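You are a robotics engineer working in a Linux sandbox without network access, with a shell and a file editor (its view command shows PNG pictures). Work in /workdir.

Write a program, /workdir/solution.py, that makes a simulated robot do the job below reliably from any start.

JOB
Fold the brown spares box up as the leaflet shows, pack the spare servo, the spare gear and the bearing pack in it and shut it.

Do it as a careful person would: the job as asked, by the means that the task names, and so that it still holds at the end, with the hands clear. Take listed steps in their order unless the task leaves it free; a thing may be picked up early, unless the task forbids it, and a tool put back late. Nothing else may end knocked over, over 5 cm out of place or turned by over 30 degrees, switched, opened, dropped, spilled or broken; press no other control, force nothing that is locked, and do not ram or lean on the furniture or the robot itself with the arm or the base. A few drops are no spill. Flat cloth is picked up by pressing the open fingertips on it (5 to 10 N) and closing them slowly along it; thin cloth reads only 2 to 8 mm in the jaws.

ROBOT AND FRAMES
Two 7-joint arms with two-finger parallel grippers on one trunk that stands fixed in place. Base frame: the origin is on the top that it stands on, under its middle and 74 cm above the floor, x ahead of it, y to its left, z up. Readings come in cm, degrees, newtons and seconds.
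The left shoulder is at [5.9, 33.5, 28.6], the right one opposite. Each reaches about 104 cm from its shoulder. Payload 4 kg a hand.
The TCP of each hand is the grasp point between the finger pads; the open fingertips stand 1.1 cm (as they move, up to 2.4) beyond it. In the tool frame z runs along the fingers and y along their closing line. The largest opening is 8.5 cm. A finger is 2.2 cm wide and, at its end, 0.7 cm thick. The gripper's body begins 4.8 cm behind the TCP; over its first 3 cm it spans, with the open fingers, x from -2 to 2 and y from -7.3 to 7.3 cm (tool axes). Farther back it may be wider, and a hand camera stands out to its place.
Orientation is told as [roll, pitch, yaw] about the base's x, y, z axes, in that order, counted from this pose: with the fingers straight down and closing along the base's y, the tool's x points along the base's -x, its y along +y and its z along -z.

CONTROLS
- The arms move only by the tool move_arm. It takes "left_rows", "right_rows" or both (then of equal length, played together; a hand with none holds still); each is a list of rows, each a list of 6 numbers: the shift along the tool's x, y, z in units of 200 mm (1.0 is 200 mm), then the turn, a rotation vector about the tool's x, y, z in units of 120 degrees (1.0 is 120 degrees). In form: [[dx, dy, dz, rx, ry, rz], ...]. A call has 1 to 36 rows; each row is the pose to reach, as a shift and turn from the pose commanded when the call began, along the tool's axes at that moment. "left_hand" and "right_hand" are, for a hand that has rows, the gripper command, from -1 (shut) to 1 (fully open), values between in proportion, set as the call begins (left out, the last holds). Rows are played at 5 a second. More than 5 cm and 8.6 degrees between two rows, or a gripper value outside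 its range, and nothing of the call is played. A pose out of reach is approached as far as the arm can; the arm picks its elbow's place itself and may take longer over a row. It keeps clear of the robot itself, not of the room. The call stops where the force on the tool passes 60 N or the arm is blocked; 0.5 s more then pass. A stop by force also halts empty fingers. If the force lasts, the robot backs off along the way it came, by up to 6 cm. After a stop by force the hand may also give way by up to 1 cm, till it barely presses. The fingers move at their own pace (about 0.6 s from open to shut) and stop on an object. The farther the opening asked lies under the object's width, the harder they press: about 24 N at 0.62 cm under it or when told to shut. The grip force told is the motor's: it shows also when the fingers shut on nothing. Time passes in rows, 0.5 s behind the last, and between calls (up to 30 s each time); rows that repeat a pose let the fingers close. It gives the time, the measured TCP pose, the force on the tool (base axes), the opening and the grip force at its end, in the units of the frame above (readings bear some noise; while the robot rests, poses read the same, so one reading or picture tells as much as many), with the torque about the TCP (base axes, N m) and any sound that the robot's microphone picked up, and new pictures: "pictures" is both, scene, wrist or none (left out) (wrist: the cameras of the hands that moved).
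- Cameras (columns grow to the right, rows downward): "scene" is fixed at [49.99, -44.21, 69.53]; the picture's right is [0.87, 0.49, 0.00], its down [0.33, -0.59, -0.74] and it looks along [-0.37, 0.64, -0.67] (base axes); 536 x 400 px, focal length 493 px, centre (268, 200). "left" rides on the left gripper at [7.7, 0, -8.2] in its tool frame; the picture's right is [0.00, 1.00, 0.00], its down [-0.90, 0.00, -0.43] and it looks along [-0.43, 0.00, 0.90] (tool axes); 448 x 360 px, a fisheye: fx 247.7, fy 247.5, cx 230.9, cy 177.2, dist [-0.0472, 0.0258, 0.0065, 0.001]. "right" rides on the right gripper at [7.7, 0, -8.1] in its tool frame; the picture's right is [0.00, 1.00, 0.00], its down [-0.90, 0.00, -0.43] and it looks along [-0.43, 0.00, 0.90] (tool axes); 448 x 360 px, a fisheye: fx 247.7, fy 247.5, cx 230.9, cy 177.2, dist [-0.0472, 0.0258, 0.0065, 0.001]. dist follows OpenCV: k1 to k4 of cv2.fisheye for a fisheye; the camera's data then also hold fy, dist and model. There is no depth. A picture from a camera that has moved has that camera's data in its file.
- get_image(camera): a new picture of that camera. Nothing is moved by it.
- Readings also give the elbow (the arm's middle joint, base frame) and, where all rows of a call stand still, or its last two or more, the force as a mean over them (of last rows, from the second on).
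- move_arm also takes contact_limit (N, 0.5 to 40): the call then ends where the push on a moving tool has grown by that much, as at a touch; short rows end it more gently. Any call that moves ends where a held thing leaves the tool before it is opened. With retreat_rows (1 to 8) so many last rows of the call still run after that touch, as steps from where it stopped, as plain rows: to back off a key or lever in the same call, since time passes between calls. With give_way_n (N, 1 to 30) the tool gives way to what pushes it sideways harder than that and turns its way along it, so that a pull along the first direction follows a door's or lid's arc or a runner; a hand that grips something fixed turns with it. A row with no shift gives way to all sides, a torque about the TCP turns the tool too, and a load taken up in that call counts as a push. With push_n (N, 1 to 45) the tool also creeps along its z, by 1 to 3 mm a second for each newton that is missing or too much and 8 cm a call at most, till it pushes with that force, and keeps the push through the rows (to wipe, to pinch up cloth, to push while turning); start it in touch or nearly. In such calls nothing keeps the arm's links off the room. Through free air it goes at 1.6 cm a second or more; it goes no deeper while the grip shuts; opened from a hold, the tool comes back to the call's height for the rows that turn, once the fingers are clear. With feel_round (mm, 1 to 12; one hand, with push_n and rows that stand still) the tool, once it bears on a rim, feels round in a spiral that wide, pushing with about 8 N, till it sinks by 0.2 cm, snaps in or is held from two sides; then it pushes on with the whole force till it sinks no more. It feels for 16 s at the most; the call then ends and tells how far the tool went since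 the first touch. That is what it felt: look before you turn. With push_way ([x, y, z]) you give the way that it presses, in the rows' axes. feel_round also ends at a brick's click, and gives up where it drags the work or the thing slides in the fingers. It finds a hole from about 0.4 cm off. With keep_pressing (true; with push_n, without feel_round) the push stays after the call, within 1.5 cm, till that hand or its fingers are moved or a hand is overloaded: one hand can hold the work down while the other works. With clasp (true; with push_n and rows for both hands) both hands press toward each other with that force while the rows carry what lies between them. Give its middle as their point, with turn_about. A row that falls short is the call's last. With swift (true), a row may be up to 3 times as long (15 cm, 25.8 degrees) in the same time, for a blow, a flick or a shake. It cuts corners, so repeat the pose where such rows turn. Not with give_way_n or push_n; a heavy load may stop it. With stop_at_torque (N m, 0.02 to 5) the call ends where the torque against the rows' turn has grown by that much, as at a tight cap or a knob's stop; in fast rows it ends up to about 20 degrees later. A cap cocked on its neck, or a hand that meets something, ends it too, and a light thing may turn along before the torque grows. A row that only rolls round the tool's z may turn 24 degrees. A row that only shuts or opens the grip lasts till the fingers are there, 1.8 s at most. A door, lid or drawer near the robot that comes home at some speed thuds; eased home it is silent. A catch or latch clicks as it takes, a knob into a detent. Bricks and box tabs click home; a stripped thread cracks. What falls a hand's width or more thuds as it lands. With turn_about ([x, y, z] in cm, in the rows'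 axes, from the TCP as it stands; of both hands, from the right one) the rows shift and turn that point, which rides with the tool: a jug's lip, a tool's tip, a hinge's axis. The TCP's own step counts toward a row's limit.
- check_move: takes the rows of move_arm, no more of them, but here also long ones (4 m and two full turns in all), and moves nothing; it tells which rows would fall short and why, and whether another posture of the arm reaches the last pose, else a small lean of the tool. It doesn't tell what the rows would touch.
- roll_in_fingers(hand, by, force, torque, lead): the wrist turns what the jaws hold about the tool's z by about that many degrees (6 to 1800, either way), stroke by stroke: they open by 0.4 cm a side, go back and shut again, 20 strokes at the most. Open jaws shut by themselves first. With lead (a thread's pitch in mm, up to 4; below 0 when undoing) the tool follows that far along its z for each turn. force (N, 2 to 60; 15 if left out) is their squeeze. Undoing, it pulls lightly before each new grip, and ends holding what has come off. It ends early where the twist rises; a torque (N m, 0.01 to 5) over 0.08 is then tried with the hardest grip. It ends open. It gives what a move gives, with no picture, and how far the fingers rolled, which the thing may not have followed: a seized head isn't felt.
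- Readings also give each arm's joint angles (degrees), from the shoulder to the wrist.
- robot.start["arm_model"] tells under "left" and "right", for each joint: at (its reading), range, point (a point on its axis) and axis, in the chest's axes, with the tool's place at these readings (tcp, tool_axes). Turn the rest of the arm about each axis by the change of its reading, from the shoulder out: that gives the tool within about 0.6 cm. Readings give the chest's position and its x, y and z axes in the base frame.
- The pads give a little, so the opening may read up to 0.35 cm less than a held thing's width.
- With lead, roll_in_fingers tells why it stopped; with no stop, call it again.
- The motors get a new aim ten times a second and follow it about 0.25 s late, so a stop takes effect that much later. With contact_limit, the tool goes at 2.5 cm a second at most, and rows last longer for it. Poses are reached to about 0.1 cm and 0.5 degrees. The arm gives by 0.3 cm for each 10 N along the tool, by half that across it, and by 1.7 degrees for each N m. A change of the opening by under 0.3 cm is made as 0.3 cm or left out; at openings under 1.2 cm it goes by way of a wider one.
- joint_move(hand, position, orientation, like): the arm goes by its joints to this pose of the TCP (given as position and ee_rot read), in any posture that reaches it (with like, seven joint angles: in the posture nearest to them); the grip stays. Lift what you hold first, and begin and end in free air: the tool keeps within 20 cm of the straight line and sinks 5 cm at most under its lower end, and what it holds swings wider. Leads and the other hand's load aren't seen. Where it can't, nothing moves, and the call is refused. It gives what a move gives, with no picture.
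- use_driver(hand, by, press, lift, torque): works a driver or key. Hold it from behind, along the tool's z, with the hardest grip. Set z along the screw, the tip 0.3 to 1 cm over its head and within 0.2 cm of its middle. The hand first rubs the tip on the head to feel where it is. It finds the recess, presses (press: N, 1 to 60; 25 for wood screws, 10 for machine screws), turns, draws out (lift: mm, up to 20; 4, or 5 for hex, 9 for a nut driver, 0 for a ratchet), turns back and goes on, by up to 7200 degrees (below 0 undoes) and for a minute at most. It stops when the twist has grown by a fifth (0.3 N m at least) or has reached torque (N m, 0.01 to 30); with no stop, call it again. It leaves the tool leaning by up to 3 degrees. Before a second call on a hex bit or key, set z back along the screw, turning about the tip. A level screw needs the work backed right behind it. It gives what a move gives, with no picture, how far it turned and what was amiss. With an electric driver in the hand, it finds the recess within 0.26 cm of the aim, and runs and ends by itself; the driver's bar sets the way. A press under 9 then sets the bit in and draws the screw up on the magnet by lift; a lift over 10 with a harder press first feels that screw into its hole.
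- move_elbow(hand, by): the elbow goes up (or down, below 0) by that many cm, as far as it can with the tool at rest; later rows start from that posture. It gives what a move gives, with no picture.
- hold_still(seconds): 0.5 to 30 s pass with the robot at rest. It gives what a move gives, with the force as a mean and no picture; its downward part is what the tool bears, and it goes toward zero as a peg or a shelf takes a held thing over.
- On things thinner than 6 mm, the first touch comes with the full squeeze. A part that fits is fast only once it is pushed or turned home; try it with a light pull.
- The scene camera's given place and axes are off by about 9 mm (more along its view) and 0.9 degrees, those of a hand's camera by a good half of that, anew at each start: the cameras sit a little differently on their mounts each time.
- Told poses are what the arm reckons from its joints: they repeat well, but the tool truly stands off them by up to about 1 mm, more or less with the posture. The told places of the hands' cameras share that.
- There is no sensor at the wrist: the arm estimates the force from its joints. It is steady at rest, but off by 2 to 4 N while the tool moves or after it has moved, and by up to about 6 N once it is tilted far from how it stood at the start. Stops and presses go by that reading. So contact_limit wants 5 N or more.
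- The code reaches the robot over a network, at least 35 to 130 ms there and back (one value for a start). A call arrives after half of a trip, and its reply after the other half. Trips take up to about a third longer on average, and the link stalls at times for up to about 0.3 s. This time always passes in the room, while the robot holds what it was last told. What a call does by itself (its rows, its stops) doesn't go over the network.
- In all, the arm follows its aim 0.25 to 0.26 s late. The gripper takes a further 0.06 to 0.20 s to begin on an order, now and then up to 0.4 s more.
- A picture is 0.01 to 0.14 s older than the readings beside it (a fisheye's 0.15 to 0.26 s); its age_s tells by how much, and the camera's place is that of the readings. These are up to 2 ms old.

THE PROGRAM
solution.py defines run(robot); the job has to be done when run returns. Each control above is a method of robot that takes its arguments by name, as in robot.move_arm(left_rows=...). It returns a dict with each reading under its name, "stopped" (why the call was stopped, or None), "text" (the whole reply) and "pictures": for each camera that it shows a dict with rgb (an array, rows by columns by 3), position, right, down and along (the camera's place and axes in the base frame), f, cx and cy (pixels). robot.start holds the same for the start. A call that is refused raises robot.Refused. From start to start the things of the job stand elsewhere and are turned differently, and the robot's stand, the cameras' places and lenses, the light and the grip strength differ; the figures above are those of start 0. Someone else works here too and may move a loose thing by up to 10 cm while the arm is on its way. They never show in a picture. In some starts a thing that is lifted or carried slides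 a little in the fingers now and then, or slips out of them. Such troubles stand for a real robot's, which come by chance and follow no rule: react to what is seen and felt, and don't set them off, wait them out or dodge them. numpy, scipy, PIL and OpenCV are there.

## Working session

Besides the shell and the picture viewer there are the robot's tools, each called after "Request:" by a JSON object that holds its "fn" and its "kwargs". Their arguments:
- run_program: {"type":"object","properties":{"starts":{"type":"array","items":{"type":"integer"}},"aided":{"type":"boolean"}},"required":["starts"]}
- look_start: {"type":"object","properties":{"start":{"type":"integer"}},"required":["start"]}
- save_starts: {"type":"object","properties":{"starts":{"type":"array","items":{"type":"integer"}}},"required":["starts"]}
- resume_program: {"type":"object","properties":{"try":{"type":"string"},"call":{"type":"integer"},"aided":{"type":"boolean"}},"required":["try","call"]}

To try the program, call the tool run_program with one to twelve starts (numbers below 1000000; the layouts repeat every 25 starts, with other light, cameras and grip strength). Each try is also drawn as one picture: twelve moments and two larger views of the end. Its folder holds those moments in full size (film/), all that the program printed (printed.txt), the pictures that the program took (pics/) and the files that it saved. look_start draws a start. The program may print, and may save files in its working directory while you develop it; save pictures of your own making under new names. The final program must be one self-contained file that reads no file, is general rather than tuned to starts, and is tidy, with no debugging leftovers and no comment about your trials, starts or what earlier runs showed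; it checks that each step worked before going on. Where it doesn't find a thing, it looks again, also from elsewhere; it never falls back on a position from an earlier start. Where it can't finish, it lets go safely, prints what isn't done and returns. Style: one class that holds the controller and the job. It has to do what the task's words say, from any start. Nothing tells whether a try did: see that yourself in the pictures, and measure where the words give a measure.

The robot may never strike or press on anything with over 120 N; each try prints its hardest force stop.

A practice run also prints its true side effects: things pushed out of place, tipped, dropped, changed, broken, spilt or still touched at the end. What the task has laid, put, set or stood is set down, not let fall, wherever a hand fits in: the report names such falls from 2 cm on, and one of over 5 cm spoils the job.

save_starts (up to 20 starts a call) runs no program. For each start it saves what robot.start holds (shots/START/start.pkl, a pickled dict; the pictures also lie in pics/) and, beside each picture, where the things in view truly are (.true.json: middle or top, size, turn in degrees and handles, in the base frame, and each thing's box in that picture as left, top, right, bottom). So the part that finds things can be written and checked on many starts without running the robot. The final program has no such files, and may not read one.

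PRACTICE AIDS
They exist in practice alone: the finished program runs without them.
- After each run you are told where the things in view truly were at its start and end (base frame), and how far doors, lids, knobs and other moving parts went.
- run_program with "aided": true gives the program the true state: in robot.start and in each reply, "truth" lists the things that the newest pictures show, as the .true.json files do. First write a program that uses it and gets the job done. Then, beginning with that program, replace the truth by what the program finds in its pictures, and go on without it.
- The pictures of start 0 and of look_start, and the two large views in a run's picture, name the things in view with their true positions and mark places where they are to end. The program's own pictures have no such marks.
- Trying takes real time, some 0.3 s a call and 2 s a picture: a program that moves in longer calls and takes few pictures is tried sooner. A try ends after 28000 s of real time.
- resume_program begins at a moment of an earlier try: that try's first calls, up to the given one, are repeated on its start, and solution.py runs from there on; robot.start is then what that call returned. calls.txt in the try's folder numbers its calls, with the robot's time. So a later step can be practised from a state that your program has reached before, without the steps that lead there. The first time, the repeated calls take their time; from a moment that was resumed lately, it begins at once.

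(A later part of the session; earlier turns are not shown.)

Request:
{"fn": "run_program", "kwargs": {"starts": [8004,8002,8000,8001,8003,8006,8010,8011,8016,8017,8018,8021]}}

```text
start 8004: the program ran to its end; ended at 1528 s after 855 calls; force stops 0; side effects: none; picture: runs/138_start8004/film.png
truly, at the start (base frame, cm): brown spares box middle [24.6, -30.2, 0.2], turned -15.0 degrees; spare servo middle [23.5, -64.4, 1.0], turned 106.0 degrees; brown spares box inside top [24.6, -30.0, 0.3], turned -15.0 degrees; spare gear middle [-0.6, -61.9, 1.0], turned 177.0 degrees; bearing pack middle [29.8, 9.6, 1.1], turned -143.0 degrees; brown spares box lid flap middle [31.9, -2.4, 0.2], turned to 0.0 degrees (shut 90.0, open 0.0); brown spares box right front ear middle [33.7, -43.1, 0.2], turned to -0.0 degrees (shut 90.0, open 0.0); brown spares box right lid wing middle [40.3, -13.7, 0.2], turned to 0.0 degrees (shut 90.0, open 0.0); brown spares box lid middle [29.6, -11.2, 0.2], turned to -0.0 degrees (shut 90.0, open 0.0); brown spares box right side middle [36.3, -33.2, 0.2], turned to 0.0 degrees (shut 90.0, open 0.0); brown spares box back wall middle [27.1, -20.4, 0.2], turned to -0.0 degrees (shut 90.0, open 0.0); brown spares box left lid wing middle [19.0, -8.1, 0.2], turned to 0.0 degrees (shut 90.0, open 0.0); brown spares box right back ear middle [38.8, -23.5, 0.2], turned to 0.0 degrees (shut 90.0, open 0.0); brown spares box wall top middle [21.4, -42.6, 0.2], turned to -0.0 degrees (shut 90.0, open 0.0); brown spares box front wall middle [22.1, -39.9, 0.2], turned to -0.0 degrees (shut 90.0, open 0.0); brown spares box inner wall middle [20.7, -45.2, 0.2], turned to -0.0 degrees (shut 90.0, open 0.0)
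truly, at the end (base frame, cm): brown spares box inside top [26.1, -13.7, 0.3], turned -15.0 degrees
truly, parts that move: brown spares box lid flap turns from 90 (shut) to 0 (open) degrees: 0 at the start, 0 to 96.8 on the way, 84.4 at the end; brown spares box right front ear turns from 90 (shut) to 0 (open) degrees: -0 at the start, -13.4 to 159.5 on the way, 89.6 at the end; brown spares box right lid wing turns from 90 (shut) to 0 (open) degrees: 0 at the start, 0 to 161.3 on the way, 95.8 at the end; brown spares box lid turns from 90 (shut) to 0 (open) degrees: -0 at the start, -0.2 to 94.8 on the way, 94.8 at the end; brown spares box right side turns from 90 (shut) to 0 (open) degrees: 0 at the start, 0 to 140.9 on the way, 89.9 at the end; brown spares box back wall turns from 90 (shut) to 0 (open) degrees: -0 at the start, -0.2 to 90.6 on the way, 87.5 at the end; brown spares box left lid wing turns from 90 (shut) to 0 (open) degrees: 0 at the start, 0 to 157.5 on the way, 93.6 at the end; brown spares box right back ear turns from 90 (shut) to 0 (open) degrees: 0 at the start, -13.3 to 158.3 on the way, 89.4 at the end
The box is folded, packed and shut.

start 8002: the program ran to its end; ended at 1597 s after 883 calls; force stops 0; side effects: none; picture: runs/138_start8002/film.png
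truly, at the start (base frame, cm): brown spares box middle [16.3, 16.1, 0.2], turned 176.0 degrees; spare servo middle [15.5, 42.8, 1.0], turned -163.0 degrees; brown spares box inside top [16.2, 15.9, 0.3], turned 176.0 degrees; spare gear middle [7.9, 56.5, 1.0], turned -140.0 degrees; bearing pack middle [16.5, -24.0, 1.1], turned -45.0 degrees; box leaflet middle [43.7, 15.3, 13.3], turned -103.0 degrees; brown spares box left back ear middle [27.6, 5.3, 0.2], turned to 0.0 degrees (shut 90.0, open 0.0); brown spares box left lid wing middle [26.0, -4.5, 0.2], turned to 0.0 degrees (shut 90.0, open 0.0); brown spares box left side middle [28.3, 15.3, 0.2], turned to 0.0 degrees (shut 90.0, open 0.0); brown spares box back wall middle [15.6, 6.0, 0.2], turned to -0.0 degrees (shut 90.0, open 0.0); brown spares box lid middle [15.0, -3.5, 0.2], turned to 0.0 degrees (shut 90.0, open 0.0); brown spares box left front ear middle [28.9, 25.5, 0.2], turned to -0.0 degrees (shut 90.0, open 0.0); brown spares box lid flap middle [14.4, -12.6, 0.2], turned to 0.0 degrees (shut 90.0, open 0.0); brown spares box front wall middle [16.9, 26.1, 0.2], turned to -0.0 degrees (shut 90.0, open 0.0); brown spares box right lid wing middle [4.0, -3.1, 0.2], turned to 0.0 degrees (shut 90.0, open 0.0)
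truly, at the end (base frame, cm): box leaflet middle [43.7, 15.3, 13.3], turned -103.0 degrees
truly, parts that move: brown spares box left back ear turns from 90 (shut) to 0 (open) degrees: 0 at the start, -17.9 to 149.9 on the way, 89.4 at the end; brown spares box left lid wing turns from 90 (shut) to 0 (open) degrees: 0 at the start, 0 to 157.5 on the way, 93.6 at the end; brown spares box left side turns from 90 (shut) to 0 (open) degrees: 0 at the start, 0 to 142.5 on the way, 90.1 at the end; brown spares box back wall turns from 90 (shut) to 0 (open) degrees: -0 at the start, -0.1 to 90.5 on the way, 87.5 at the end; brown spares box lid turns from 90 (shut) to 0 (open) degrees: 0 at the start, -0.5 to 94.7 on the way, 94.7 at the end; brown spares box left front ear turns from 90 (shut) to 0 (open) degrees: -0 at the start, -17.9 to 157.9 on the way, 89.6 at the end; brown spares box lid flap turns from 90 (shut) to 0 (open) degrees: 0 at the start, 0 to 99 on the way, 84.2 at the end; brown spares box front wall turns from 90 (shut) to 0 (open) degrees: -0 at the start, -0.3 to 91.4 on the way, 89.4 at the end
The box is folded, packed and shut.

start 8000: the program ran to its end; ended at 1615 s after 925 calls; force stops 0; side effects: none; picture: runs/138_start8000/film.png
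truly, at the start (base frame, cm): brown spares box middle [15.9, 13.5, 0.2], turned 9.0 degrees; spare servo middle [16.8, -14.1, 1.0], turned -32.0 degrees; brown spares box inside top [15.9, 13.7, 0.3], turned 9.0 degrees; spare gear middle [4.2, -11.8, 1.0], turned -132.0 degrees; bearing pack middle [17.8, 60.9, 1.1], turned -113.0 degrees; brown spares box right front ear middle [29.4, 5.3, 0.2], turned to -0.0 degrees (shut 90.0, open 0.0); brown spares box right side middle [27.8, 15.4, 0.2], turned to 0.0 degrees (shut 90.0, open 0.0); brown spares box front wall middle [17.5, 3.6, 0.2], turned to -0.0 degrees (shut 90.0, open 0.0); brown spares box wall top middle [17.9, 0.9, 0.2], turned to -0.0 degrees (shut 90.0, open 0.0); brown spares box inner wall middle [18.3, -1.8, 0.2], turned to 0.0 degrees (shut 90.0, open 0.0); brown spares box right back ear middle [26.3, 25.3, 0.2], turned to 0.0 degrees (shut 90.0, open 0.0); brown spares box right lid wing middle [23.7, 34.9, 0.2], turned to 0.0 degrees (shut 90.0, open 0.0); brown spares box back wall middle [14.3, 23.5, 0.2], turned to -0.0 degrees (shut 90.0, open 0.0); brown spares box lid flap middle [11.5, 41.9, 0.2], turned to 0.0 degrees (shut 90.0, open 0.0); brown spares box lid middle [12.9, 32.9, 0.2], turned to 0.0 degrees (shut 90.0, open 0.0); brown spares box left front ear middle [5.6, 1.5, 0.2], turned to -0.0 degrees (shut 90.0, open 0.0)
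truly, at the end (base frame, cm): 
truly, parts that move: brown spares box right front ear turns from 90 (shut) to 0 (open) degrees: -0 at the start, -14.1 to 158.5 on the way, 89.6 at the end; brown spares box right side turns from 90 (shut) to 0 (open) degrees: 0 at the start, 0 to 141.3 on the way, 89.6 at the end; brown spares box front wall turns from 90 (shut) to 0 (open) degrees: -0 at the start, -0 to 91.5 on the way, 89.4 at the end; brown spares box wall top turns from 90 (shut) to 0 (open) degrees: -0 at the start, -1.3 to 89.8 on the way, 86 at the end; brown spares box inner wall turns from 90 (shut) to 0 (open) degrees: 0 at the start, 0 to 125.3 on the way, 93.5 at the end; brown spares box right back ear turns from 90 (shut) to 0 (open) degrees: 0 at the start, -14.1 to 156.7 on the way, 89.5 at the end; brown spares box right lid wing turns from 90 (shut) to 0 (open) degrees: 0 at the start, 0 to 157.9 on the way, 93.5 at the end; brown spares box back wall turns from 90 (shut) to 0 (open) degrees: -0 at the start, -0.7 to 90.6 on the way, 87.5 at the end
The box is folded, packed and shut.

start 8001: the program ran to its end; ended at 1636 s after 871 calls; force stops 0; side effects: none; picture: runs/138_start8001/film.png
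truly, at the start (base frame, cm): brown spares box middle [15.4, -15.1, 0.2], turned 167.0 degrees; spare servo middle [4.7, 15.0, 1.0], turned 163.0 degrees; brown spares box inside top [15.4, -15.2, 0.3], turned 167.0 degrees; spare gear middle [18.8, 12.7, 1.0], turned 46.0 degrees; bearing pack middle [18.5, -58.9, 1.1], turned -152.0 degrees; box leaflet middle [46.6, -17.8, 13.3], turned -85.0 degrees; brown spares box left front ear middle [29.4, -7.7, 0.2], turned to -0.0 degrees (shut 90.0, open 0.0); brown spares box left lid wing middle [21.8, -36.9, 0.2], turned to 0.0 degrees (shut 90.0, open 0.0); brown spares box left side middle [27.2, -17.7, 0.2], turned to 0.0 degrees (shut 90.0, open 0.0); brown spares box left back ear middle [25.0, -27.5, 0.2], turned to 0.0 degrees (shut 90.0, open 0.0)
truly, at the end (base frame, cm): brown spares box inside top [25.9, 25.4, 0.3], turned -42.0 degrees; box leaflet middle [46.6, -17.8, 13.3], turned -85.0 degrees
truly, parts that move: brown spares box left front ear turns from 90 (shut) to 0 (open) degrees: -0 at the start, -10.1 to 160.7 on the way, 89.6 at the end; brown spares box left lid wing turns from 90 (shut) to 0 (open) degrees: 0 at the start, 0 to 154.9 on the way, 91.8 at the end; brown spares box left side turns from 90 (shut) to 0 (open) degrees: 0 at the start, 0 to 139.4 on the way, 89.7 at the end; brown spares box left back ear turns from 90 (shut) to 0 (open) degrees: 0 at the start, -10.1 to 156.6 on the way, 89.5 at the end; brown spares box right front ear turns from 90 (shut) to 0 (open) degrees: -0 at the start, -9.9 to 157.1 on the way, 89.6 at the end; brown spares box inner wall turns from 90 (shut) to 0 (open) degrees: 0 at the start, 0 to 125 on the way, 94.2 at the end; brown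 spares box wall top turns from 90 (shut) to 0 (open) degrees: -0 at the start, -1.7 to 90 on the way, 85.4 at the end; brown spares box front wall turns from 90 (shut) to 0 (open) degrees: -0 at the start, -0 to 91.6 on the way, 89.4 at the end
The box is folded, packed and shut.

start 8003: the program ran to its end; ended at 1597 s after 925 calls; force stops 0; side effects: none; picture: runs/138_start8003/film.png
truly, at the start (base frame, cm): brown spares box middle [16.5, 6.3, 0.2], turned -8.0 degrees; spare servo middle [6.4, -21.7, 1.0], turned -10.0 degrees; brown spares box inside top [16.6, 6.5, 0.3], turned -8.0 degrees; spare gear middle [18.0, -19.4, 1.0], turned -59.0 degrees; bearing pack middle [18.7, 55.1, 1.1], turned -132.0 degrees; brown spares box right front ear middle [27.0, -5.5, 0.2], turned to -0.0 degrees (shut 90.0, open 0.0); brown spares box right side middle [28.5, 4.6, 0.2], turned to 0.0 degrees (shut 90.0, open 0.0); brown spares box right lid wing middle [30.2, 24.5, 0.2], turned to 0.0 degrees (shut 90.0, open 0.0); brown spares box lid flap middle [20.5, 34.7, 0.2], turned to 0.0 degrees (shut 90.0, open 0.0); brown spares box right back ear middle [29.8, 14.5, 0.2], turned to 0.0 degrees (shut 90.0, open 0.0); brown spares box lid middle [19.3, 25.7, 0.2], turned to 0.0 degrees (shut 90.0, open 0.0); brown spares box front wall middle [15.1, -3.7, 0.2], turned to -0.0 degrees (shut 90.0, open 0.0); brown spares box wall top middle [14.7, -6.4, 0.2], turned to -0.0 degrees (shut 90.0, open 0.0); brown spares box inner wall middle [14.4, -9.1, 0.2], turned to 0.0 degrees (shut 90.0, open 0.0); brown spares box back wall middle [17.9, 16.3, 0.2], turned to -0.0 degrees (shut 90.0, open 0.0); brown spares box left lid wing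 middle [8.4, 27.6, 0.2], turned to 0.0 degrees (shut 90.0, open 0.0)
truly, at the end (base frame, cm): 
truly, parts that move: brown spares box right front ear turns from 90 (shut) to 0 (open) degrees: -0 at the start, -11.9 to 162.8 on the way, 89.6 at the end; brown spares box right side turns from 90 (shut) to 0 (open) degrees: 0 at the start, 0 to 140.2 on the way, 89.8 at the end; brown spares box right lid wing turns from 90 (shut) to 0 (open) degrees: 0 at the start, 0 to 162.6 on the way, 96.6 at the end; brown spares box lid flap turns from 90 (shut) to 0 (open) degrees: 0 at the start, 0 to 95.9 on the way, 83.7 at the end; brown spares box right back ear turns from 90 (shut) to 0 (open) degrees: 0 at the start, -11.9 to 159.9 on the way, 89.4 at the end; brown spares box lid turns from 90 (shut) to 0 (open) degrees: 0 at the start, -0.5 to 94.7 on the way, 94.7 at the end; brown spares box front wall turns from 90 (shut) to 0 (open) degrees: -0 at the start, -0.8 to 91.1 on the way, 89.5 at the end; brown spares box wall top turns from 90 (shut) to 0 (open) degrees: -0 at the start, -2.1 to 90 on the way, 85.7 at the end
The box is folded, packed and shut.

start 8006: the program ran to its end; ended at 1715 s after 922 calls; force stops 0; side effects: none; picture: runs/138_start8006/film.png
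truly, at the start (base frame, cm): brown spares box middle [8.8, -17.6, 0.2], turned 168.0 degrees; spare servo middle [24.5, 16.8, 1.0], turned 75.0 degrees; brown spares box inside top [8.8, -17.8, 0.3], turned 168.0 degrees; spare gear middle [7.3, 9.0, 1.0], turned -72.0 degrees; bearing pack middle [21.6, -44.3, 1.1], turned -123.0 degrees; box leaflet middle [43.7, -11.5, 13.3], turned -75.0 degrees; brown spares box left front ear middle [22.8, -10.2, 0.2], turned to -0.0 degrees (shut 90.0, open 0.0); brown spares box left side middle [20.6, -20.2, 0.2], turned to 0.0 degrees (shut 90.0, open 0.0); brown spares box left lid wing middle [15.4, -39.5, 0.2], turned to 0.0 degrees (shut 90.0, open 0.0)
truly, at the end (base frame, cm): box leaflet middle [43.7, -11.5, 13.3], turned -75.0 degrees
truly, parts that move: brown spares box left front ear turns from 90 (shut) to 0 (open) degrees: -0 at the start, -12.8 to 167.3 on the way, 89.6 at the end; brown spares box left side turns from 90 (shut) to 0 (open) degrees: 0 at the start, 0 to 140.7 on the way, 89.6 at the end; brown spares box left lid wing turns from 90 (shut) to 0 (open) degrees: 0 at the start, 0 to 157.9 on the way, 93.6 at the end; brown spares box inner wall turns from 90 (shut) to 0 (open) degrees: 0 at the start, 0 to 128 on the way, 95 at the end; brown spares box wall top turns from 90 (shut) to 0 (open) degrees: -0 at the start, -0.5 to 89.8 on the way, 84.8 at the end; brown spares box front wall turns from 90 (shut) to 0 (open) degrees: -0 at the start, -0 to 92.6 on the way, 89.5 at the end; brown spares box right front ear turns from 90 (shut) to 0 (open) degrees: -0 at the start, -13.8 to 155.6 on the way, 89.6 at the end; brown spares box right side turns from 90 (shut) to 0 (open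) degrees: 0 at the start, 0 to 141.1 on the way, 89.8 at the end
The box is folded, packed and shut.

start 8010: the program ran to its end; ended at 1714 s after 966 calls; force stops 0; side effects: none; picture: runs/138_start8010/film.png
truly, at the start (base frame, cm): brown spares box middle [5.9, -13.8, 0.2], turned -178.0 degrees; spare servo middle [0.0, 17.6, 1.0], turned 65.0 degrees; brown spares box inside top [5.9, -14.0, 0.3], turned -178.0 degrees; spare gear middle [9.7, 23.5, 1.0], turned 166.0 degrees; bearing pack middle [20.2, -61.3, 1.1], turned -19.0 degrees; box leaflet middle [39.0, -23.3, 13.3], turned -107.0 degrees; brown spares box left lid wing middle [17.5, -33.4, 0.2], turned to 0.0 degrees (shut 90.0, open 0.0)
truly, at the end (base frame, cm): box leaflet middle [39.0, -23.3, 13.3], turned -107.0 degrees
truly, parts that move: brown spares box left lid wing turns from 90 (shut) to 0 (open) degrees: 0 at the start, 0 to 158.2 on the way, 93.7 at the end; brown spares box left front ear turns from 90 (shut) to 0 (open) degrees: -0 at the start, -9.1 to 158.9 on the way, 89.6 at the end; brown spares box left side turns from 90 (shut) to 0 (open) degrees: 0 at the start, 0 to 138.9 on the way, 89.7 at the end; brown spares box inner wall turns from 90 (shut) to 0 (open) degrees: 0 at the start, -0.8 to 125.2 on the way, 93.5 at the end; brown spares box wall top turns from 90 (shut) to 0 (open) degrees: -0 at the start, -0 to 90.8 on the way, 86.4 at the end; brown spares box front wall turns from 90 (shut) to 0 (open) degrees: -0 at the start, -0 to 91.6 on the way, 89.4 at the end; brown spares box left back ear turns from 90 (shut) to 0 (open) degrees: 0 at the start, -9.1 to 155.5 on the way, 89.4 at the end; brown spares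 box right front ear turns from 90 (shut) to 0 (open) degrees: -0 at the start, -6.2 to 156 on the way, 89.6 at the end
The box is folded, packed and shut.

start 8011: the program ran to its end; ended at 1618 s after 933 calls; force stops 0; side effects: none; picture: runs/138_start8011/film.png
truly, at the start (base frame, cm): brown spares box middle [8.7, 15.9, 0.2], turned -171.0 degrees; spare servo middle [32.1, 42.4, 1.0], turned 49.0 degrees; brown spares box inside top [8.7, 15.7, 0.3], turned -171.0 degrees; spare gear middle [22.0, 40.2, 1.0], turned 1.0 degrees; bearing pack middle [13.0, -21.7, 1.1], turned 163.0 degrees; box leaflet middle [43.5, 1.6, 13.3], turned -103.0 degrees; brown spares box left lid wing middle [22.7, -2.1, 0.2], turned to 0.0 degrees (shut 90.0, open 0.0); brown spares box left back ear middle [22.1, 7.8, 0.2], turned to 0.0 degrees (shut 90.0, open 0.0); brown spares box left side middle [20.6, 17.7, 0.2], turned to 0.0 degrees (shut 90.0, open 0.0); brown spares box lid middle [11.7, -3.5, 0.2], turned to 0.0 degrees (shut 90.0, open 0.0); brown spares box back wall middle [10.3, 5.9, 0.2], turned to -0.0 degrees (shut 90.0, open 0.0); brown spares box lid flap middle [13.1, -12.5, 0.2], turned to 0.0 degrees (shut 90.0, open 0.0); brown spares box left front ear middle [19.0, 27.8, 0.2], turned to -0.0 degrees (shut 90.0, open 0.0)
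truly, at the end (base frame, cm): brown spares box inside top [26.9, 28.1, 0.3], turned -21.0 degrees; box leaflet middle [43.5, 1.6, 13.3], turned -103.0 degrees
truly, parts that move: brown spares box left lid wing turns from 90 (shut) to 0 (open) degrees: 0 at the start, 0 to 156.6 on the way, 92.8 at the end; brown spares box left back ear turns from 90 (shut) to 0 (open) degrees: 0 at the start, -10 to 157.8 on the way, 89.4 at the end; brown spares box left side turns from 90 (shut) to 0 (open) degrees: 0 at the start, 0 to 139.3 on the way, 89.6 at the end; brown spares box lid turns from 90 (shut) to 0 (open) degrees: 0 at the start, -0.5 to 94.8 on the way, 94.8 at the end; brown spares box back wall turns from 90 (shut) to 0 (open) degrees: -0 at the start, -0.5 to 90.5 on the way, 87.5 at the end; brown spares box lid flap turns from 90 (shut) to 0 (open) degrees: 0 at the start, 0 to 97.2 on the way, 84 at the end; brown spares box left front ear turns from 90 (shut) to 0 (open) degrees: -0 at the start, -10 to 154.4 on the way, 89.6 at the end; brown spares box inner wall turns from 90 (shut) to 0 (open) degrees: 0 at the start, 0 to 124.5 on the way, 94.2 at the end
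The box is folded, packed and shut.

start 8016: the program ran to its end; ended at 1502 s after 833 calls; force stops 0; side effects: none; picture: runs/138_start8016/film.png
truly, at the start (base frame, cm): brown spares box middle [27.2, 38.5, 0.2], turned 151.0 degrees; spare servo middle [31.5, 63.1, 1.0], turned 170.0 degrees; brown spares box inside top [27.1, 38.4, 0.3], turned 151.0 degrees; spare gear middle [46.9, 57.7, 1.0], turned -30.0 degrees; bearing pack middle [12.6, 7.8, 1.1], turned 143.0 degrees; box leaflet middle [31.6, -3.4, 13.3], turned -150.0 degrees; brown spares box inner wall middle [34.8, 52.0, 0.2], turned to 0.0 degrees (shut 90.0, open 0.0); brown spares box wall top middle [33.5, 49.7, 0.2], turned to -0.0 degrees (shut 90.0, open 0.0); brown spares box front wall middle [32.1, 47.3, 0.2], turned to -0.0 degrees (shut 90.0, open 0.0); brown spares box left front ear middle [42.7, 41.6, 0.2], turned to -0.0 degrees (shut 90.0, open 0.0); brown spares box left lid wing middle [27.1, 15.7, 0.2], turned to 0.0 degrees (shut 90.0, open 0.0); brown spares box right front ear middle [21.7, 53.3, 0.2], turned to -0.0 degrees (shut 90.0, open 0.0); brown spares box left back ear middle [32.8, 23.9, 0.2], turned to 0.0 degrees (shut 90.0, open 0.0); brown spares box left side middle [37.7, 32.6, 0.2], turned to 0.0 degrees (shut 90.0, open 0.0); brown spares box lid flap middle [13.2, 13.4, 0.2], turned to 0.0 degrees (shut 90.0, open 0.0); brown spares box lid middle [17.6, 21.4, 0.2], turned to 0.0 degrees (shut 90.0, open 0.0)
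truly, at the end (base frame, cm): brown spares box inside top [27.3, 23.9, 0.3], turned -29.0 degrees; box leaflet middle [31.6, -3.4, 13.3], turned -150.0 degrees; brown spares box wall top middle [23.6, 17.3, 5.0], turned to 86.1 degrees (shut 90.0, open 0.0); brown spares box front wall middle [23.5, 17.0, 2.6], turned to 89.4 degrees (shut 90.0, open 0.0); brown spares box inner wall middle [23.8, 17.6, 2.6], turned to 93.6 degrees (shut 90.0, open 0.0); brown spares box lid flap middle [24.0, 18.0, 2.4], turned to 84.4 degrees (shut 90.0, open 0.0); brown spares box right side middle [35.6, 19.1, 2.6], turned to 90.0 degrees (shut 90.0, open 0.0); brown spares box right lid wing middle [35.3, 19.8, 2.8], turned to 94.7 degrees (shut 90.0, open 0.0); brown spares box lid middle [27.5, 24.4, 4.7], turned to 94.7 degrees (shut 90.0, open 0.0)
truly, parts that move: brown spares box inner wall turns from 90 (shut) to 0 (open) degrees: 0 at the start, 0 to 124.7 on the way, 93.6 at the end; brown spares box wall top turns from 90 (shut) to 0 (open) degrees: -0 at the start, -0 to 90.2 on the way, 86.1 at the end; brown spares box front wall turns from 90 (shut) to 0 (open) degrees: -0 at the start, -0 to 91.5 on the way, 89.4 at the end; brown spares box left front ear turns from 90 (shut) to 0 (open) degrees: -0 at the start, -6.8 to 158.4 on the way, 89.6 at the end; brown spares box left lid wing turns from 90 (shut) to 0 (open) degrees: 0 at the start, 0 to 156.3 on the way, 92.5 at the end; brown spares box right front ear turns from 90 (shut) to 0 (open) degrees: -0 at the start, -10.3 to 155.8 on the way, 89.6 at the end; brown spares box left back ear turns from 90 (shut) to 0 (open) degrees: 0 at the start, -6.7 to 153.6 on the way, 89.5 at the end; brown spares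 box left side turns from 90 (shut) to 0 (open) degrees: 0 at the start, 0 to 137.8 on the way, 89.6 at the end
The box is folded, packed and shut.

start 8017: the program ran to its end; ended at 1593 s after 880 calls; force stops 0; side effects: none; picture: runs/138_start8017/film.png
truly, at the start (base frame, cm): brown spares box middle [24.3, -27.3, 0.2], turned -21.0 degrees; spare servo middle [27.9, -55.9, 1.0], turned 52.0 degrees; brown spares box inside top [24.4, -27.2, 0.3], turned -21.0 degrees; spare gear middle [15.7, -67.7, 1.0], turned 92.0 degrees; bearing pack middle [15.6, 24.1, 1.1], turned 143.0 degrees; brown spares box right front ear middle [31.8, -41.3, 0.2], turned to -0.0 degrees (shut 90.0, open 0.0); brown spares box right lid wing middle [41.9, -12.8, 0.2], turned to 0.0 degrees (shut 90.0, open 0.0); brown spares box right back ear middle [39.2, -22.4, 0.2], turned to 0.0 degrees (shut 90.0, open 0.0); brown spares box lid flap middle [34.8, -0.6, 0.2], turned to 0.0 degrees (shut 90.0, open 0.0); brown spares box right side middle [35.6, -31.7, 0.2], turned to 0.0 degrees (shut 90.0, open 0.0); brown spares box lid middle [31.5, -9.1, 0.2], turned to -0.0 degrees (shut 90.0, open 0.0); brown spares box inner wall middle [18.7, -41.8, 0.2], turned to -0.0 degrees (shut 90.0, open 0.0); brown spares box wall top middle [19.7, -39.3, 0.2], turned to -0.0 degrees (shut 90.0, open 0.0); brown spares box back wall middle [28.0, -18.0, 0.2], turned to -0.0 degrees (shut 90.0, open 0.0); brown spares box front wall middle [20.6, -36.7, 0.2], turned to -0.0 degrees (shut 90.0, open 0.0); brown spares box left lid wing middle [21.3, -4.8, 0.2], turned to 0.0 degrees (shut 90.0, open 0.0)
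truly, at the end (base frame, cm): brown spares box middle [27.4, 17.8, 0.2], turned -172.0 degrees
truly, parts that move: brown spares box right front ear turns from 90 (shut) to 0 (open) degrees: -0 at the start, -10.7 to 163 on the way, 89.6 at the end; brown spares box right lid wing turns from 90 (shut) to 0 (open) degrees: 0 at the start, 0 to 158.1 on the way, 93.9 at the end; brown spares box right back ear turns from 90 (shut) to 0 (open) degrees: 0 at the start, -10.7 to 157.1 on the way, 89.4 at the end; brown spares box lid flap turns from 90 (shut) to 0 (open) degrees: 0 at the start, 0 to 98.9 on the way, 84.1 at the end; brown spares box right side turns from 90 (shut) to 0 (open) degrees: 0 at the start, 0 to 139.7 on the way, 89.6 at the end; brown spares box lid turns from 90 (shut) to 0 (open) degrees: -0 at the start, -0.4 to 94.8 on the way, 94.8 at the end; brown spares box inner wall turns from 90 (shut) to 0 (open) degrees: -0 at the start, -0 to 125.3 on the way, 93.5 at the end; brown spares box wall top turns from 90 (shut) to 0 (open) degrees: -0 at the start, -2.1 to 90.7 on the way, 86.3 at the end
The box is folded, packed and shut.

start 8018: the program ran to its end; ended at 1593 s after 885 calls; force stops 0; side effects: none; picture: runs/138_start8018/film.png
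truly, at the start (base frame, cm): brown spares box middle [17.4, -12.8, 0.2], turned 167.0 degrees; spare servo middle [9.2, 10.8, 1.0], turned 89.0 degrees; brown spares box inside top [17.4, -12.9, 0.3], turned 167.0 degrees; spare gear middle [14.6, 21.1, 1.0], turned 44.0 degrees; bearing pack middle [18.1, -49.3, 1.1], turned -10.0 degrees; brown spares box left front ear middle [31.5, -5.5, 0.2], turned to -0.0 degrees (shut 90.0, open 0.0); box leaflet middle [44.4, -25.4, 13.3], turned -98.0 degrees; brown spares box left side middle [29.2, -15.5, 0.2], turned to 0.0 degrees (shut 90.0, open 0.0); brown spares box wall top middle [20.3, -0.3, 0.2], turned to -0.0 degrees (shut 90.0, open 0.0); brown spares box inner wall middle [20.9, 2.3, 0.2], turned to 0.0 degrees (shut 90.0, open 0.0); brown spares box front wall middle [19.7, -2.9, 0.2], turned to -0.0 degrees (shut 90.0, open 0.0); brown spares box left back ear middle [26.9, -25.2, 0.2], turned to 0.0 degrees (shut 90.0, open 0.0); brown spares box back wall middle [15.2, -22.6, 0.2], turned to -0.0 degrees (shut 90.0, open 0.0); brown spares box right front ear middle [8.0, -0.1, 0.2], turned to -0.0 degrees (shut 90.0, open 0.0); brown spares box left lid wing middle [23.7, -34.7, 0.2], turned to 0.0 degrees (shut 90.0, open 0.0); brown spares box right side middle [5.7, -10.0, 0.2], turned to 0.0 degrees (shut 90.0, open 0.0)
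truly, at the end (base frame, cm): brown spares box middle [35.4, 32.8, 0.2], turned -179.0 degrees; brown spares box inside top [35.4, 32.7, 0.3], turned -179.0 degrees; box leaflet middle [44.4, -25.4, 13.3], turned -98.0 degrees
truly, parts that move: brown spares box left front ear turns from 90 (shut) to 0 (open) degrees: -0 at the start, -12.8 to 154 on the way, 89.6 at the end; brown spares box left side turns from 90 (shut) to 0 (open) degrees: 0 at the start, 0 to 140.7 on the way, 90 at the end; brown spares box wall top turns from 90 (shut) to 0 (open) degrees: -0 at the start, -0 to 90.1 on the way, 87.7 at the end; brown spares box inner wall turns from 90 (shut) to 0 (open) degrees: 0 at the start, 0 to 123.6 on the way, 91.9 at the end; brown spares box front wall turns from 90 (shut) to 0 (open) degrees: -0 at the start, -0.1 to 90.9 on the way, 89.4 at the end; brown spares box left back ear turns from 90 (shut) to 0 (open) degrees: 0 at the start, -12.8 to 156.9 on the way, 89.4 at the end; brown spares box back wall turns from 90 (shut) to 0 (open) degrees: -0 at the start, -0.2 to 90.6 on the way, 87.5 at the end; brown spares box right front ear turns from 90 (shut) to 0 (open) degrees: -0 at the start, -12.2 to 154.7 on the way, 89.6 at the end
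The box is folded, packed and shut.

start 8021: the program ran to its end; ended at 1697 s after 979 calls; force stops 0; side effects: none; picture: runs/138_start8021/film.png
truly, at the start (base frame, cm): brown spares box middle [19.6, -4.7, 0.2], turned -14.0 degrees; spare servo middle [21.2, -30.4, 1.0], turned 49.0 degrees; brown spares box inside top [19.6, -4.5, 0.3], turned -14.0 degrees; spare gear middle [0.6, -24.8, 1.0], turned 7.0 degrees; bearing pack middle [20.4, 36.5, 1.1], turned 2.0 degrees; brown spares box right lid wing middle [35.0, 12.1, 0.2], turned to 0.0 degrees (shut 90.0, open 0.0); brown spares box right back ear middle [33.7, 2.2, 0.2], turned to 0.0 degrees (shut 90.0, open 0.0); brown spares box right side middle [31.3, -7.5, 0.2], turned to 0.0 degrees (shut 90.0, open 0.0); brown spares box lid middle [24.2, 14.4, 0.2], turned to -0.0 degrees (shut 90.0, open 0.0); brown spares box back wall middle [22.0, 5.1, 0.2], turned to -0.0 degrees (shut 90.0, open 0.0); brown spares box right front ear middle [28.9, -17.5, 0.2], turned to -0.0 degrees (shut 90.0, open 0.0); brown spares box lid flap middle [26.4, 23.2, 0.2], turned to 0.0 degrees (shut 90.0, open 0.0)
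truly, at the end (base frame, cm): 
truly, parts that move: brown spares box right lid wing turns from 90 (shut) to 0 (open) degrees: 0 at the start, 0 to 162.1 on the way, 96.3 at the end; brown spares box right back ear turns from 90 (shut) to 0 (open) degrees: 0 at the start, -10.6 to 156.2 on the way, 89.4 at the end; brown spares box right side turns from 90 (shut) to 0 (open) degrees: 0 at the start, 0 to 139.7 on the way, 89.6 at the end; brown spares box lid turns from 90 (shut) to 0 (open) degrees: -0 at the start, -0.5 to 94.7 on the way, 94.7 at the end; brown spares box back wall turns from 90 (shut) to 0 (open) degrees: -0 at the start, -0.1 to 90.6 on the way, 87.5 at the end; brown spares box right front ear turns from 90 (shut) to 0 (open) degrees: -0 at the start, -10.6 to 159.3 on the way, 89.6 at the end; brown spares box lid flap turns from 90 (shut) to 0 (open) degrees: 0 at the start, 0 to 96.8 on the way, 84.2 at the end; brown spares box inner wall turns from 90 (shut) to 0 (open) degrees: -0 at the start, -0 to 126.2 on the way, 94.9 at the end
The box is folded, packed and shut.
```

```bash
cd /workdir && cp solution.py my/solution_138.py && cat my/fin.py && python my/fin.py 138
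```

```text
import sys,glob,cv2,numpy as np,json
# for each try: the hand picture after the last item was packed, and the last film frame / last look
rows=[]
for d in sorted(glob.glob(f'/workdir/runs/{sys.argv[1]}_*')):
    fs=sorted(glob.glob(d+'/pics/*.png')); cams=[f.split('_')[-1][:-4] for f in fs]
    singles=[i for i in range(len(fs)) if cams[i]!='scene' and not('scene' in cams[i+1:i+3] and int(fs[i+cams[i:].index('scene')].split('/')[-1].split('_')[0])-int(fs[i].split('/')[-1].split('_')[0])<3)]
    k=singles[-1]; cam=cams[k]; j=next(i for i in range(k+1,len(fs)) if cams[i]==cam)
    ims=[cv2.imread(fs[j]),cv2.imread(fs[-3]),cv2.imread(fs[-2])]
    ims=[cv2.resize(i[0:300,40:420],(213,168)) for i in ims]
    cv2.putText(ims[0],d[-4:],(2,14),0,0.5,(0,0,255),2); rows.append(np.hstack(ims))
if len(rows)%2: rows.append(rows[0]*0)
cv2.imwrite('/workdir/my/m.png',np.vstack([np.hstack(rows[i:i+2]) for i in range(0,len(rows),2)]))Traceback (most recent call last):
  File "/workdir/my/fin.py", line 7, in <module>
    k=singles[-1]; cam=cams[k]; j=next(i for i in range(k+1,len(fs)) if cams[i]==cam)
                                  ~~~~^^^^^^^^^^^^^^^^^^^^^^^^^^^^^^^^^^^^^^^^^^^^^^^
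StopIteration
```

View /workdir/my/m.png

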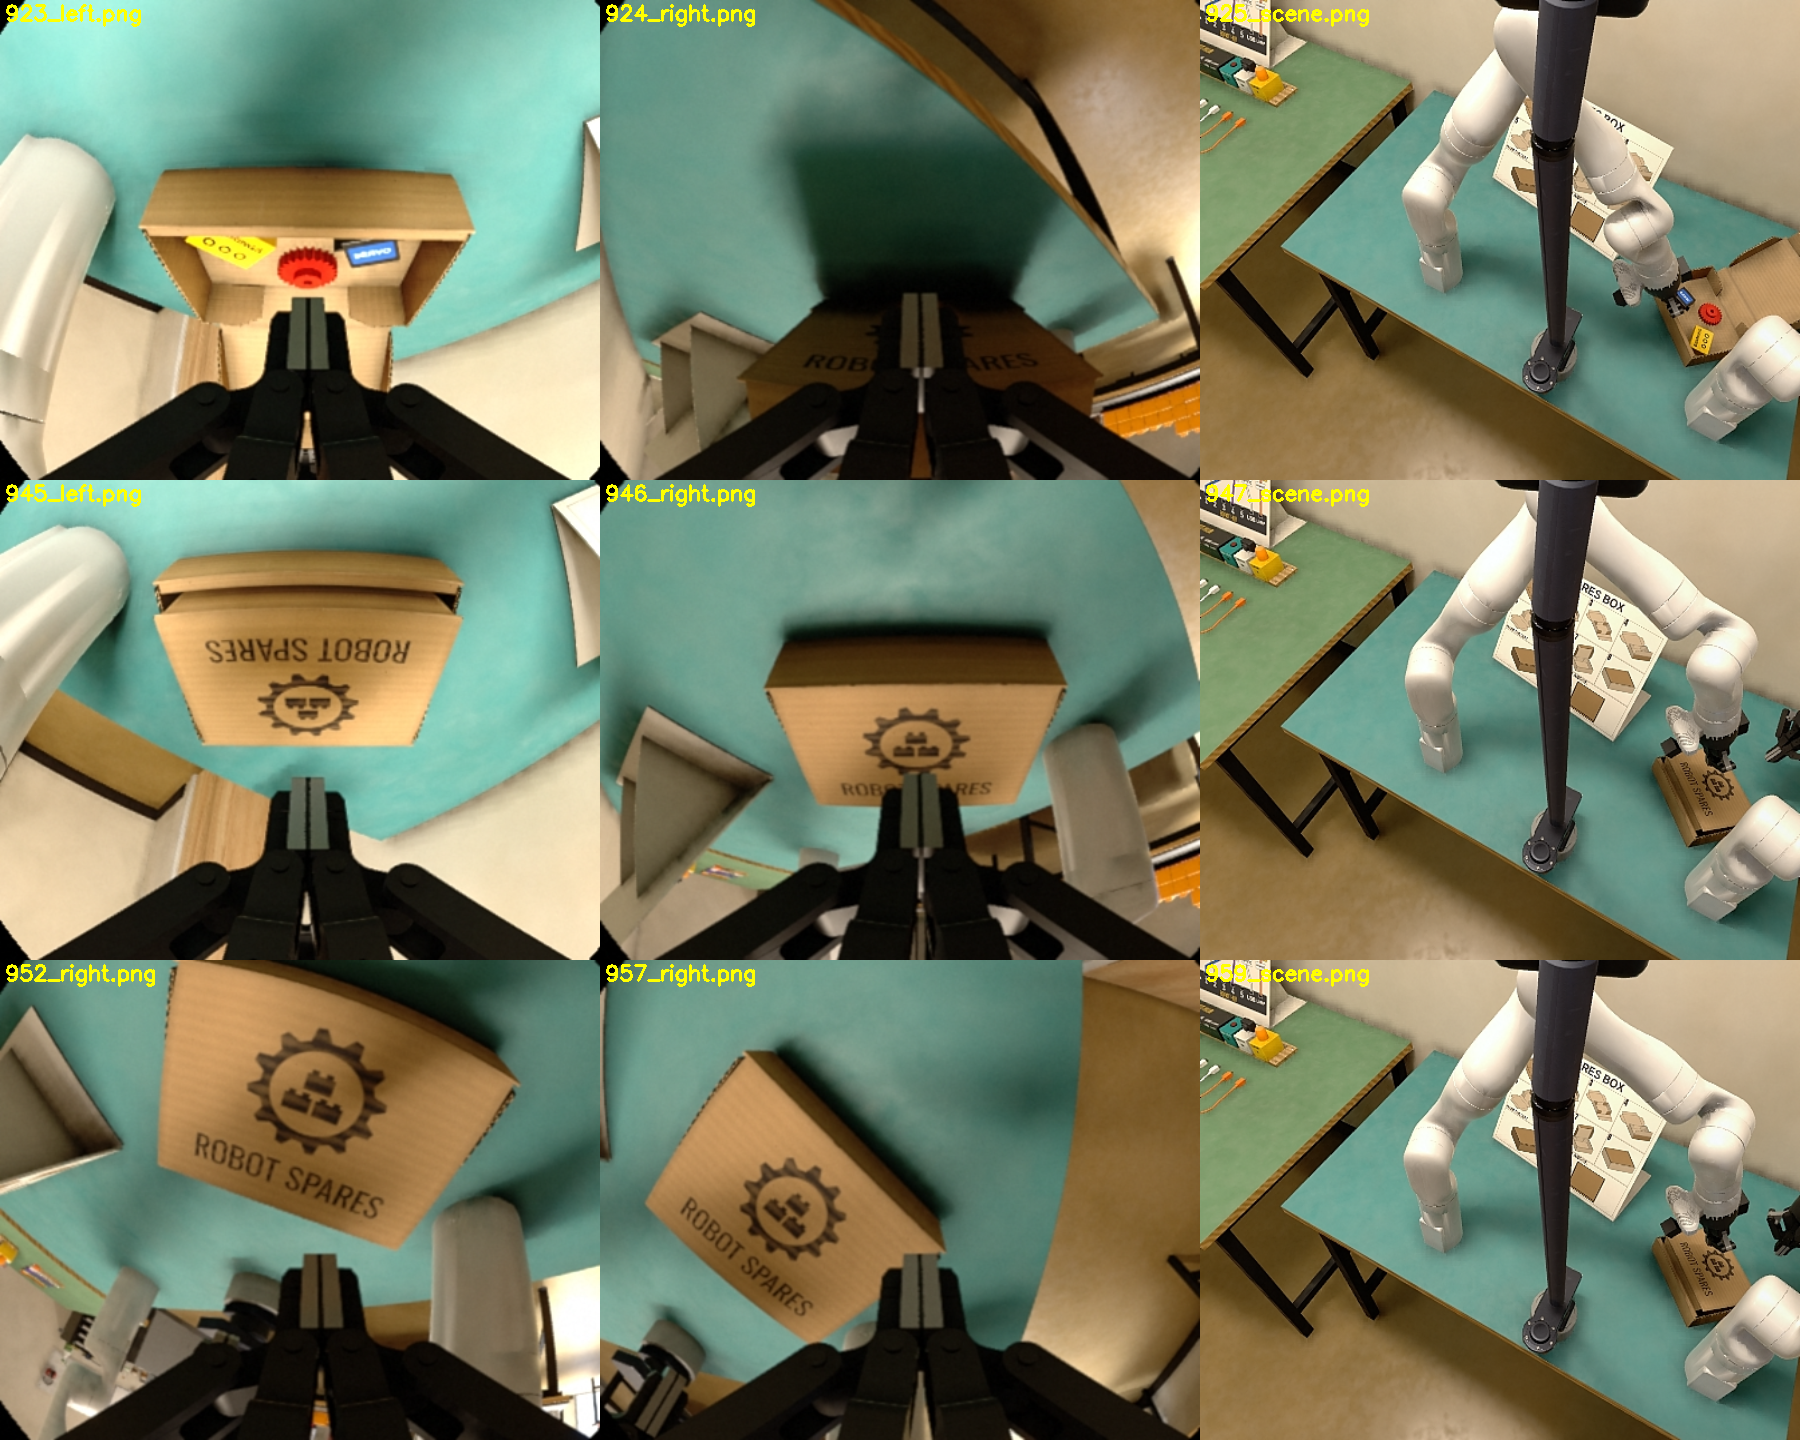

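```bash
cd /workdir && for d in runs/138_*; do echo $d $(ls $d/pics/*.png | tail -14 | xargs -n1 basename | sed 's/.png//' | tr '\n' ' '); done
```

```text
runs/138_start8000 874_left 875_right 876_scene 883_left 899_left 900_right 901_scene 912_left 913_right 914_scene 924_right 954_left 955_right 956_scene
runs/138_start8001 827_right 842_left 843_right 844_scene 850_right 865_left 866_right 867_scene 875_left 876_right 877_scene 898_left 899_right 900_scene
runs/138_start8002 837_left 853_left 854_right 855_scene 860_left 874_left 875_right 876_scene 885_left 886_right 887_scene 908_left 909_right 910_scene
runs/138_start8003 881_left 896_left 897_right 898_scene 905_left 921_left 922_right 923_scene 932_left 933_right 934_scene 955_left 956_right 957_scene
runs/138_start8004 809_right 824_left 825_right 826_scene 834_left 847_left 848_right 849_scene 859_left 860_right 861_scene 882_left 883_right 884_scene
runs/138_start8006 884_right 898_left 899_right 900_scene 906_right 920_left 921_right 922_scene 929_left 930_right 931_scene 952_left 953_right 954_scene
runs/138_start8010 916_right 932_left 933_right 934_scene 945_left 960_left 961_right 962_scene 971_left 972_right 973_scene 994_left 995_right 996_scene
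runs/138_start8011 885_left 899_left 900_right 901_scene 911_right 926_left 927_right 928_scene 936_left 937_right 938_scene 959_left 960_right 961_scene
runs/138_start8016 790_left 804_left 805_right 806_scene 814_right 828_left 829_right 830_scene 840_left 841_right 842_scene 863_left 864_right 865_scene
runs/138_start8017 833_right 848_left 849_right 850_scene 856_right 870_left 871_right 872_scene 883_left 884_right 885_scene 906_left 907_right 908_scene
runs/138_start8018 840_left 841_right 842_scene 850_right 867_left 868_right 869_scene 879_left 880_right 881_scene 885_left 910_left 911_right 912_scene
runs/138_start8021 893_scene 902_right 912_left 939_left 940_right 941_scene 950_left 966_left 967_right 968_scene 977_left 978_right 979_scene 983_right
```

```bash
cd /workdir && cat > my/fin.py <<'E'
import sys,glob,cv2,numpy as np
# for each try: the look before the lid is shut (both hands, best for items), and the last look
rows=[]
def colour(im):
    h=cv2.cvtColor(im,cv2.COLOR_BGR2HSV); s=h[...,1]>130
    return min((s&((h[...,0]<6)|(h[...,0]>172))&(h[...,2]>60)).sum(),(s&(h[...,0]>100)&(h[...,0]<120)&(h[...,2]>60)).sum(),(s&(h[...,0]>22)&(h[...,0]<34)&(h[...,2]>140)).sum())
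for d in sorted(glob.glob(f'/workdir/runs/{sys.argv[1]}_*')):
    fs=sorted(glob.glob(d+'/pics/*.png'),key=lambda f:int(f.split('/')[-1].split('_')[0]))
    hands=[f for f in fs[-10:-3] if 'scene' not in f]
    best=max(hands,key=lambda f:colour(cv2.imread(f)))
    ims=[cv2.imread(f) for f in (best,fs[-3],fs[-2])]
    ims=[cv2.resize(i[0:300,40:420],(266,210)) for i in ims]
    cv2.putText(ims[0],d[-4:]+' '+best.split('/')[-1][:-4],(2,14),0,0.5,(0,0,255),2); rows.append(np.hstack(ims))
if len(rows)%2: rows.append(rows[0]*0)
cv2.imwrite('/workdir/my/m.png',np.vstack([np.hstack(rows[i:i+2]) for i in range(0,len(rows),2)]))
E
python my/fin.py 138
```

```text
(no output)
```

View /workdir/my/m.png

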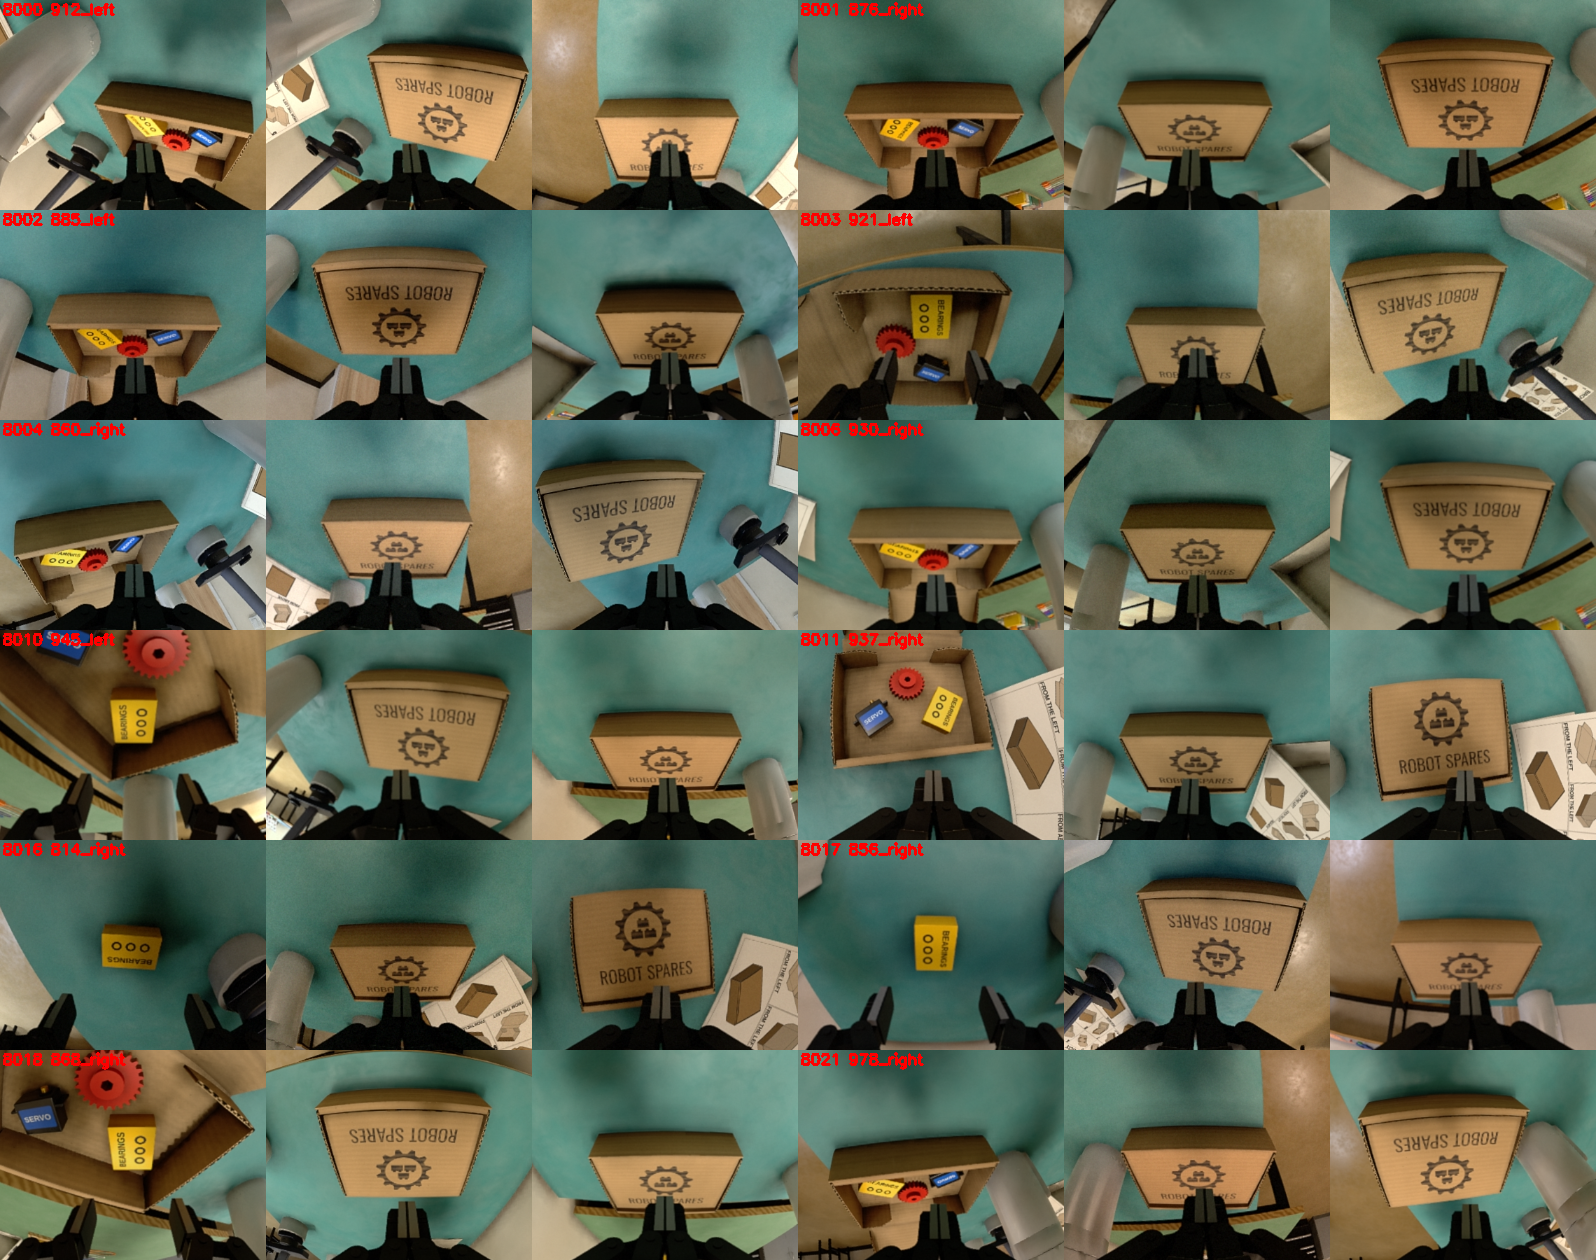

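```bash
cd /workdir && python - <<'E'
import cv2,numpy as np
r=[]
for d,ps in (('8016',['828_left','829_right','840_left','841_right']),('8017',['870_left','871_right','883_left','884_right'])):
    r.append(np.hstack([cv2.resize(cv2.imread(f'runs/138_start{d}/pics/{p}.png'),(336,270)) for p in ps]))
cv2.imwrite('my/m.png',np.vstack(r))
E
cat src/*.py | diff - solution.py && echo same; awk 'length>120' solution.py | wc -l; python -m pyflakes solution.py 2>&1 | head; grep -n -i -E "open\(|pickle|truth|debug|TODO|print\(" solution.py; grep -n "^class " solution.py
```

```text
same
0
python3.13: No module named pyflakes
2355:            print(f"Stopped: {trouble}.  Not done: {', '.join(unfolded + unpacked) or 'clear the hands'}.")
2358:            print("The box is folded, packed and shut.")
1180:class Unfinished(Exception):
1184:class BoxPacker:
```

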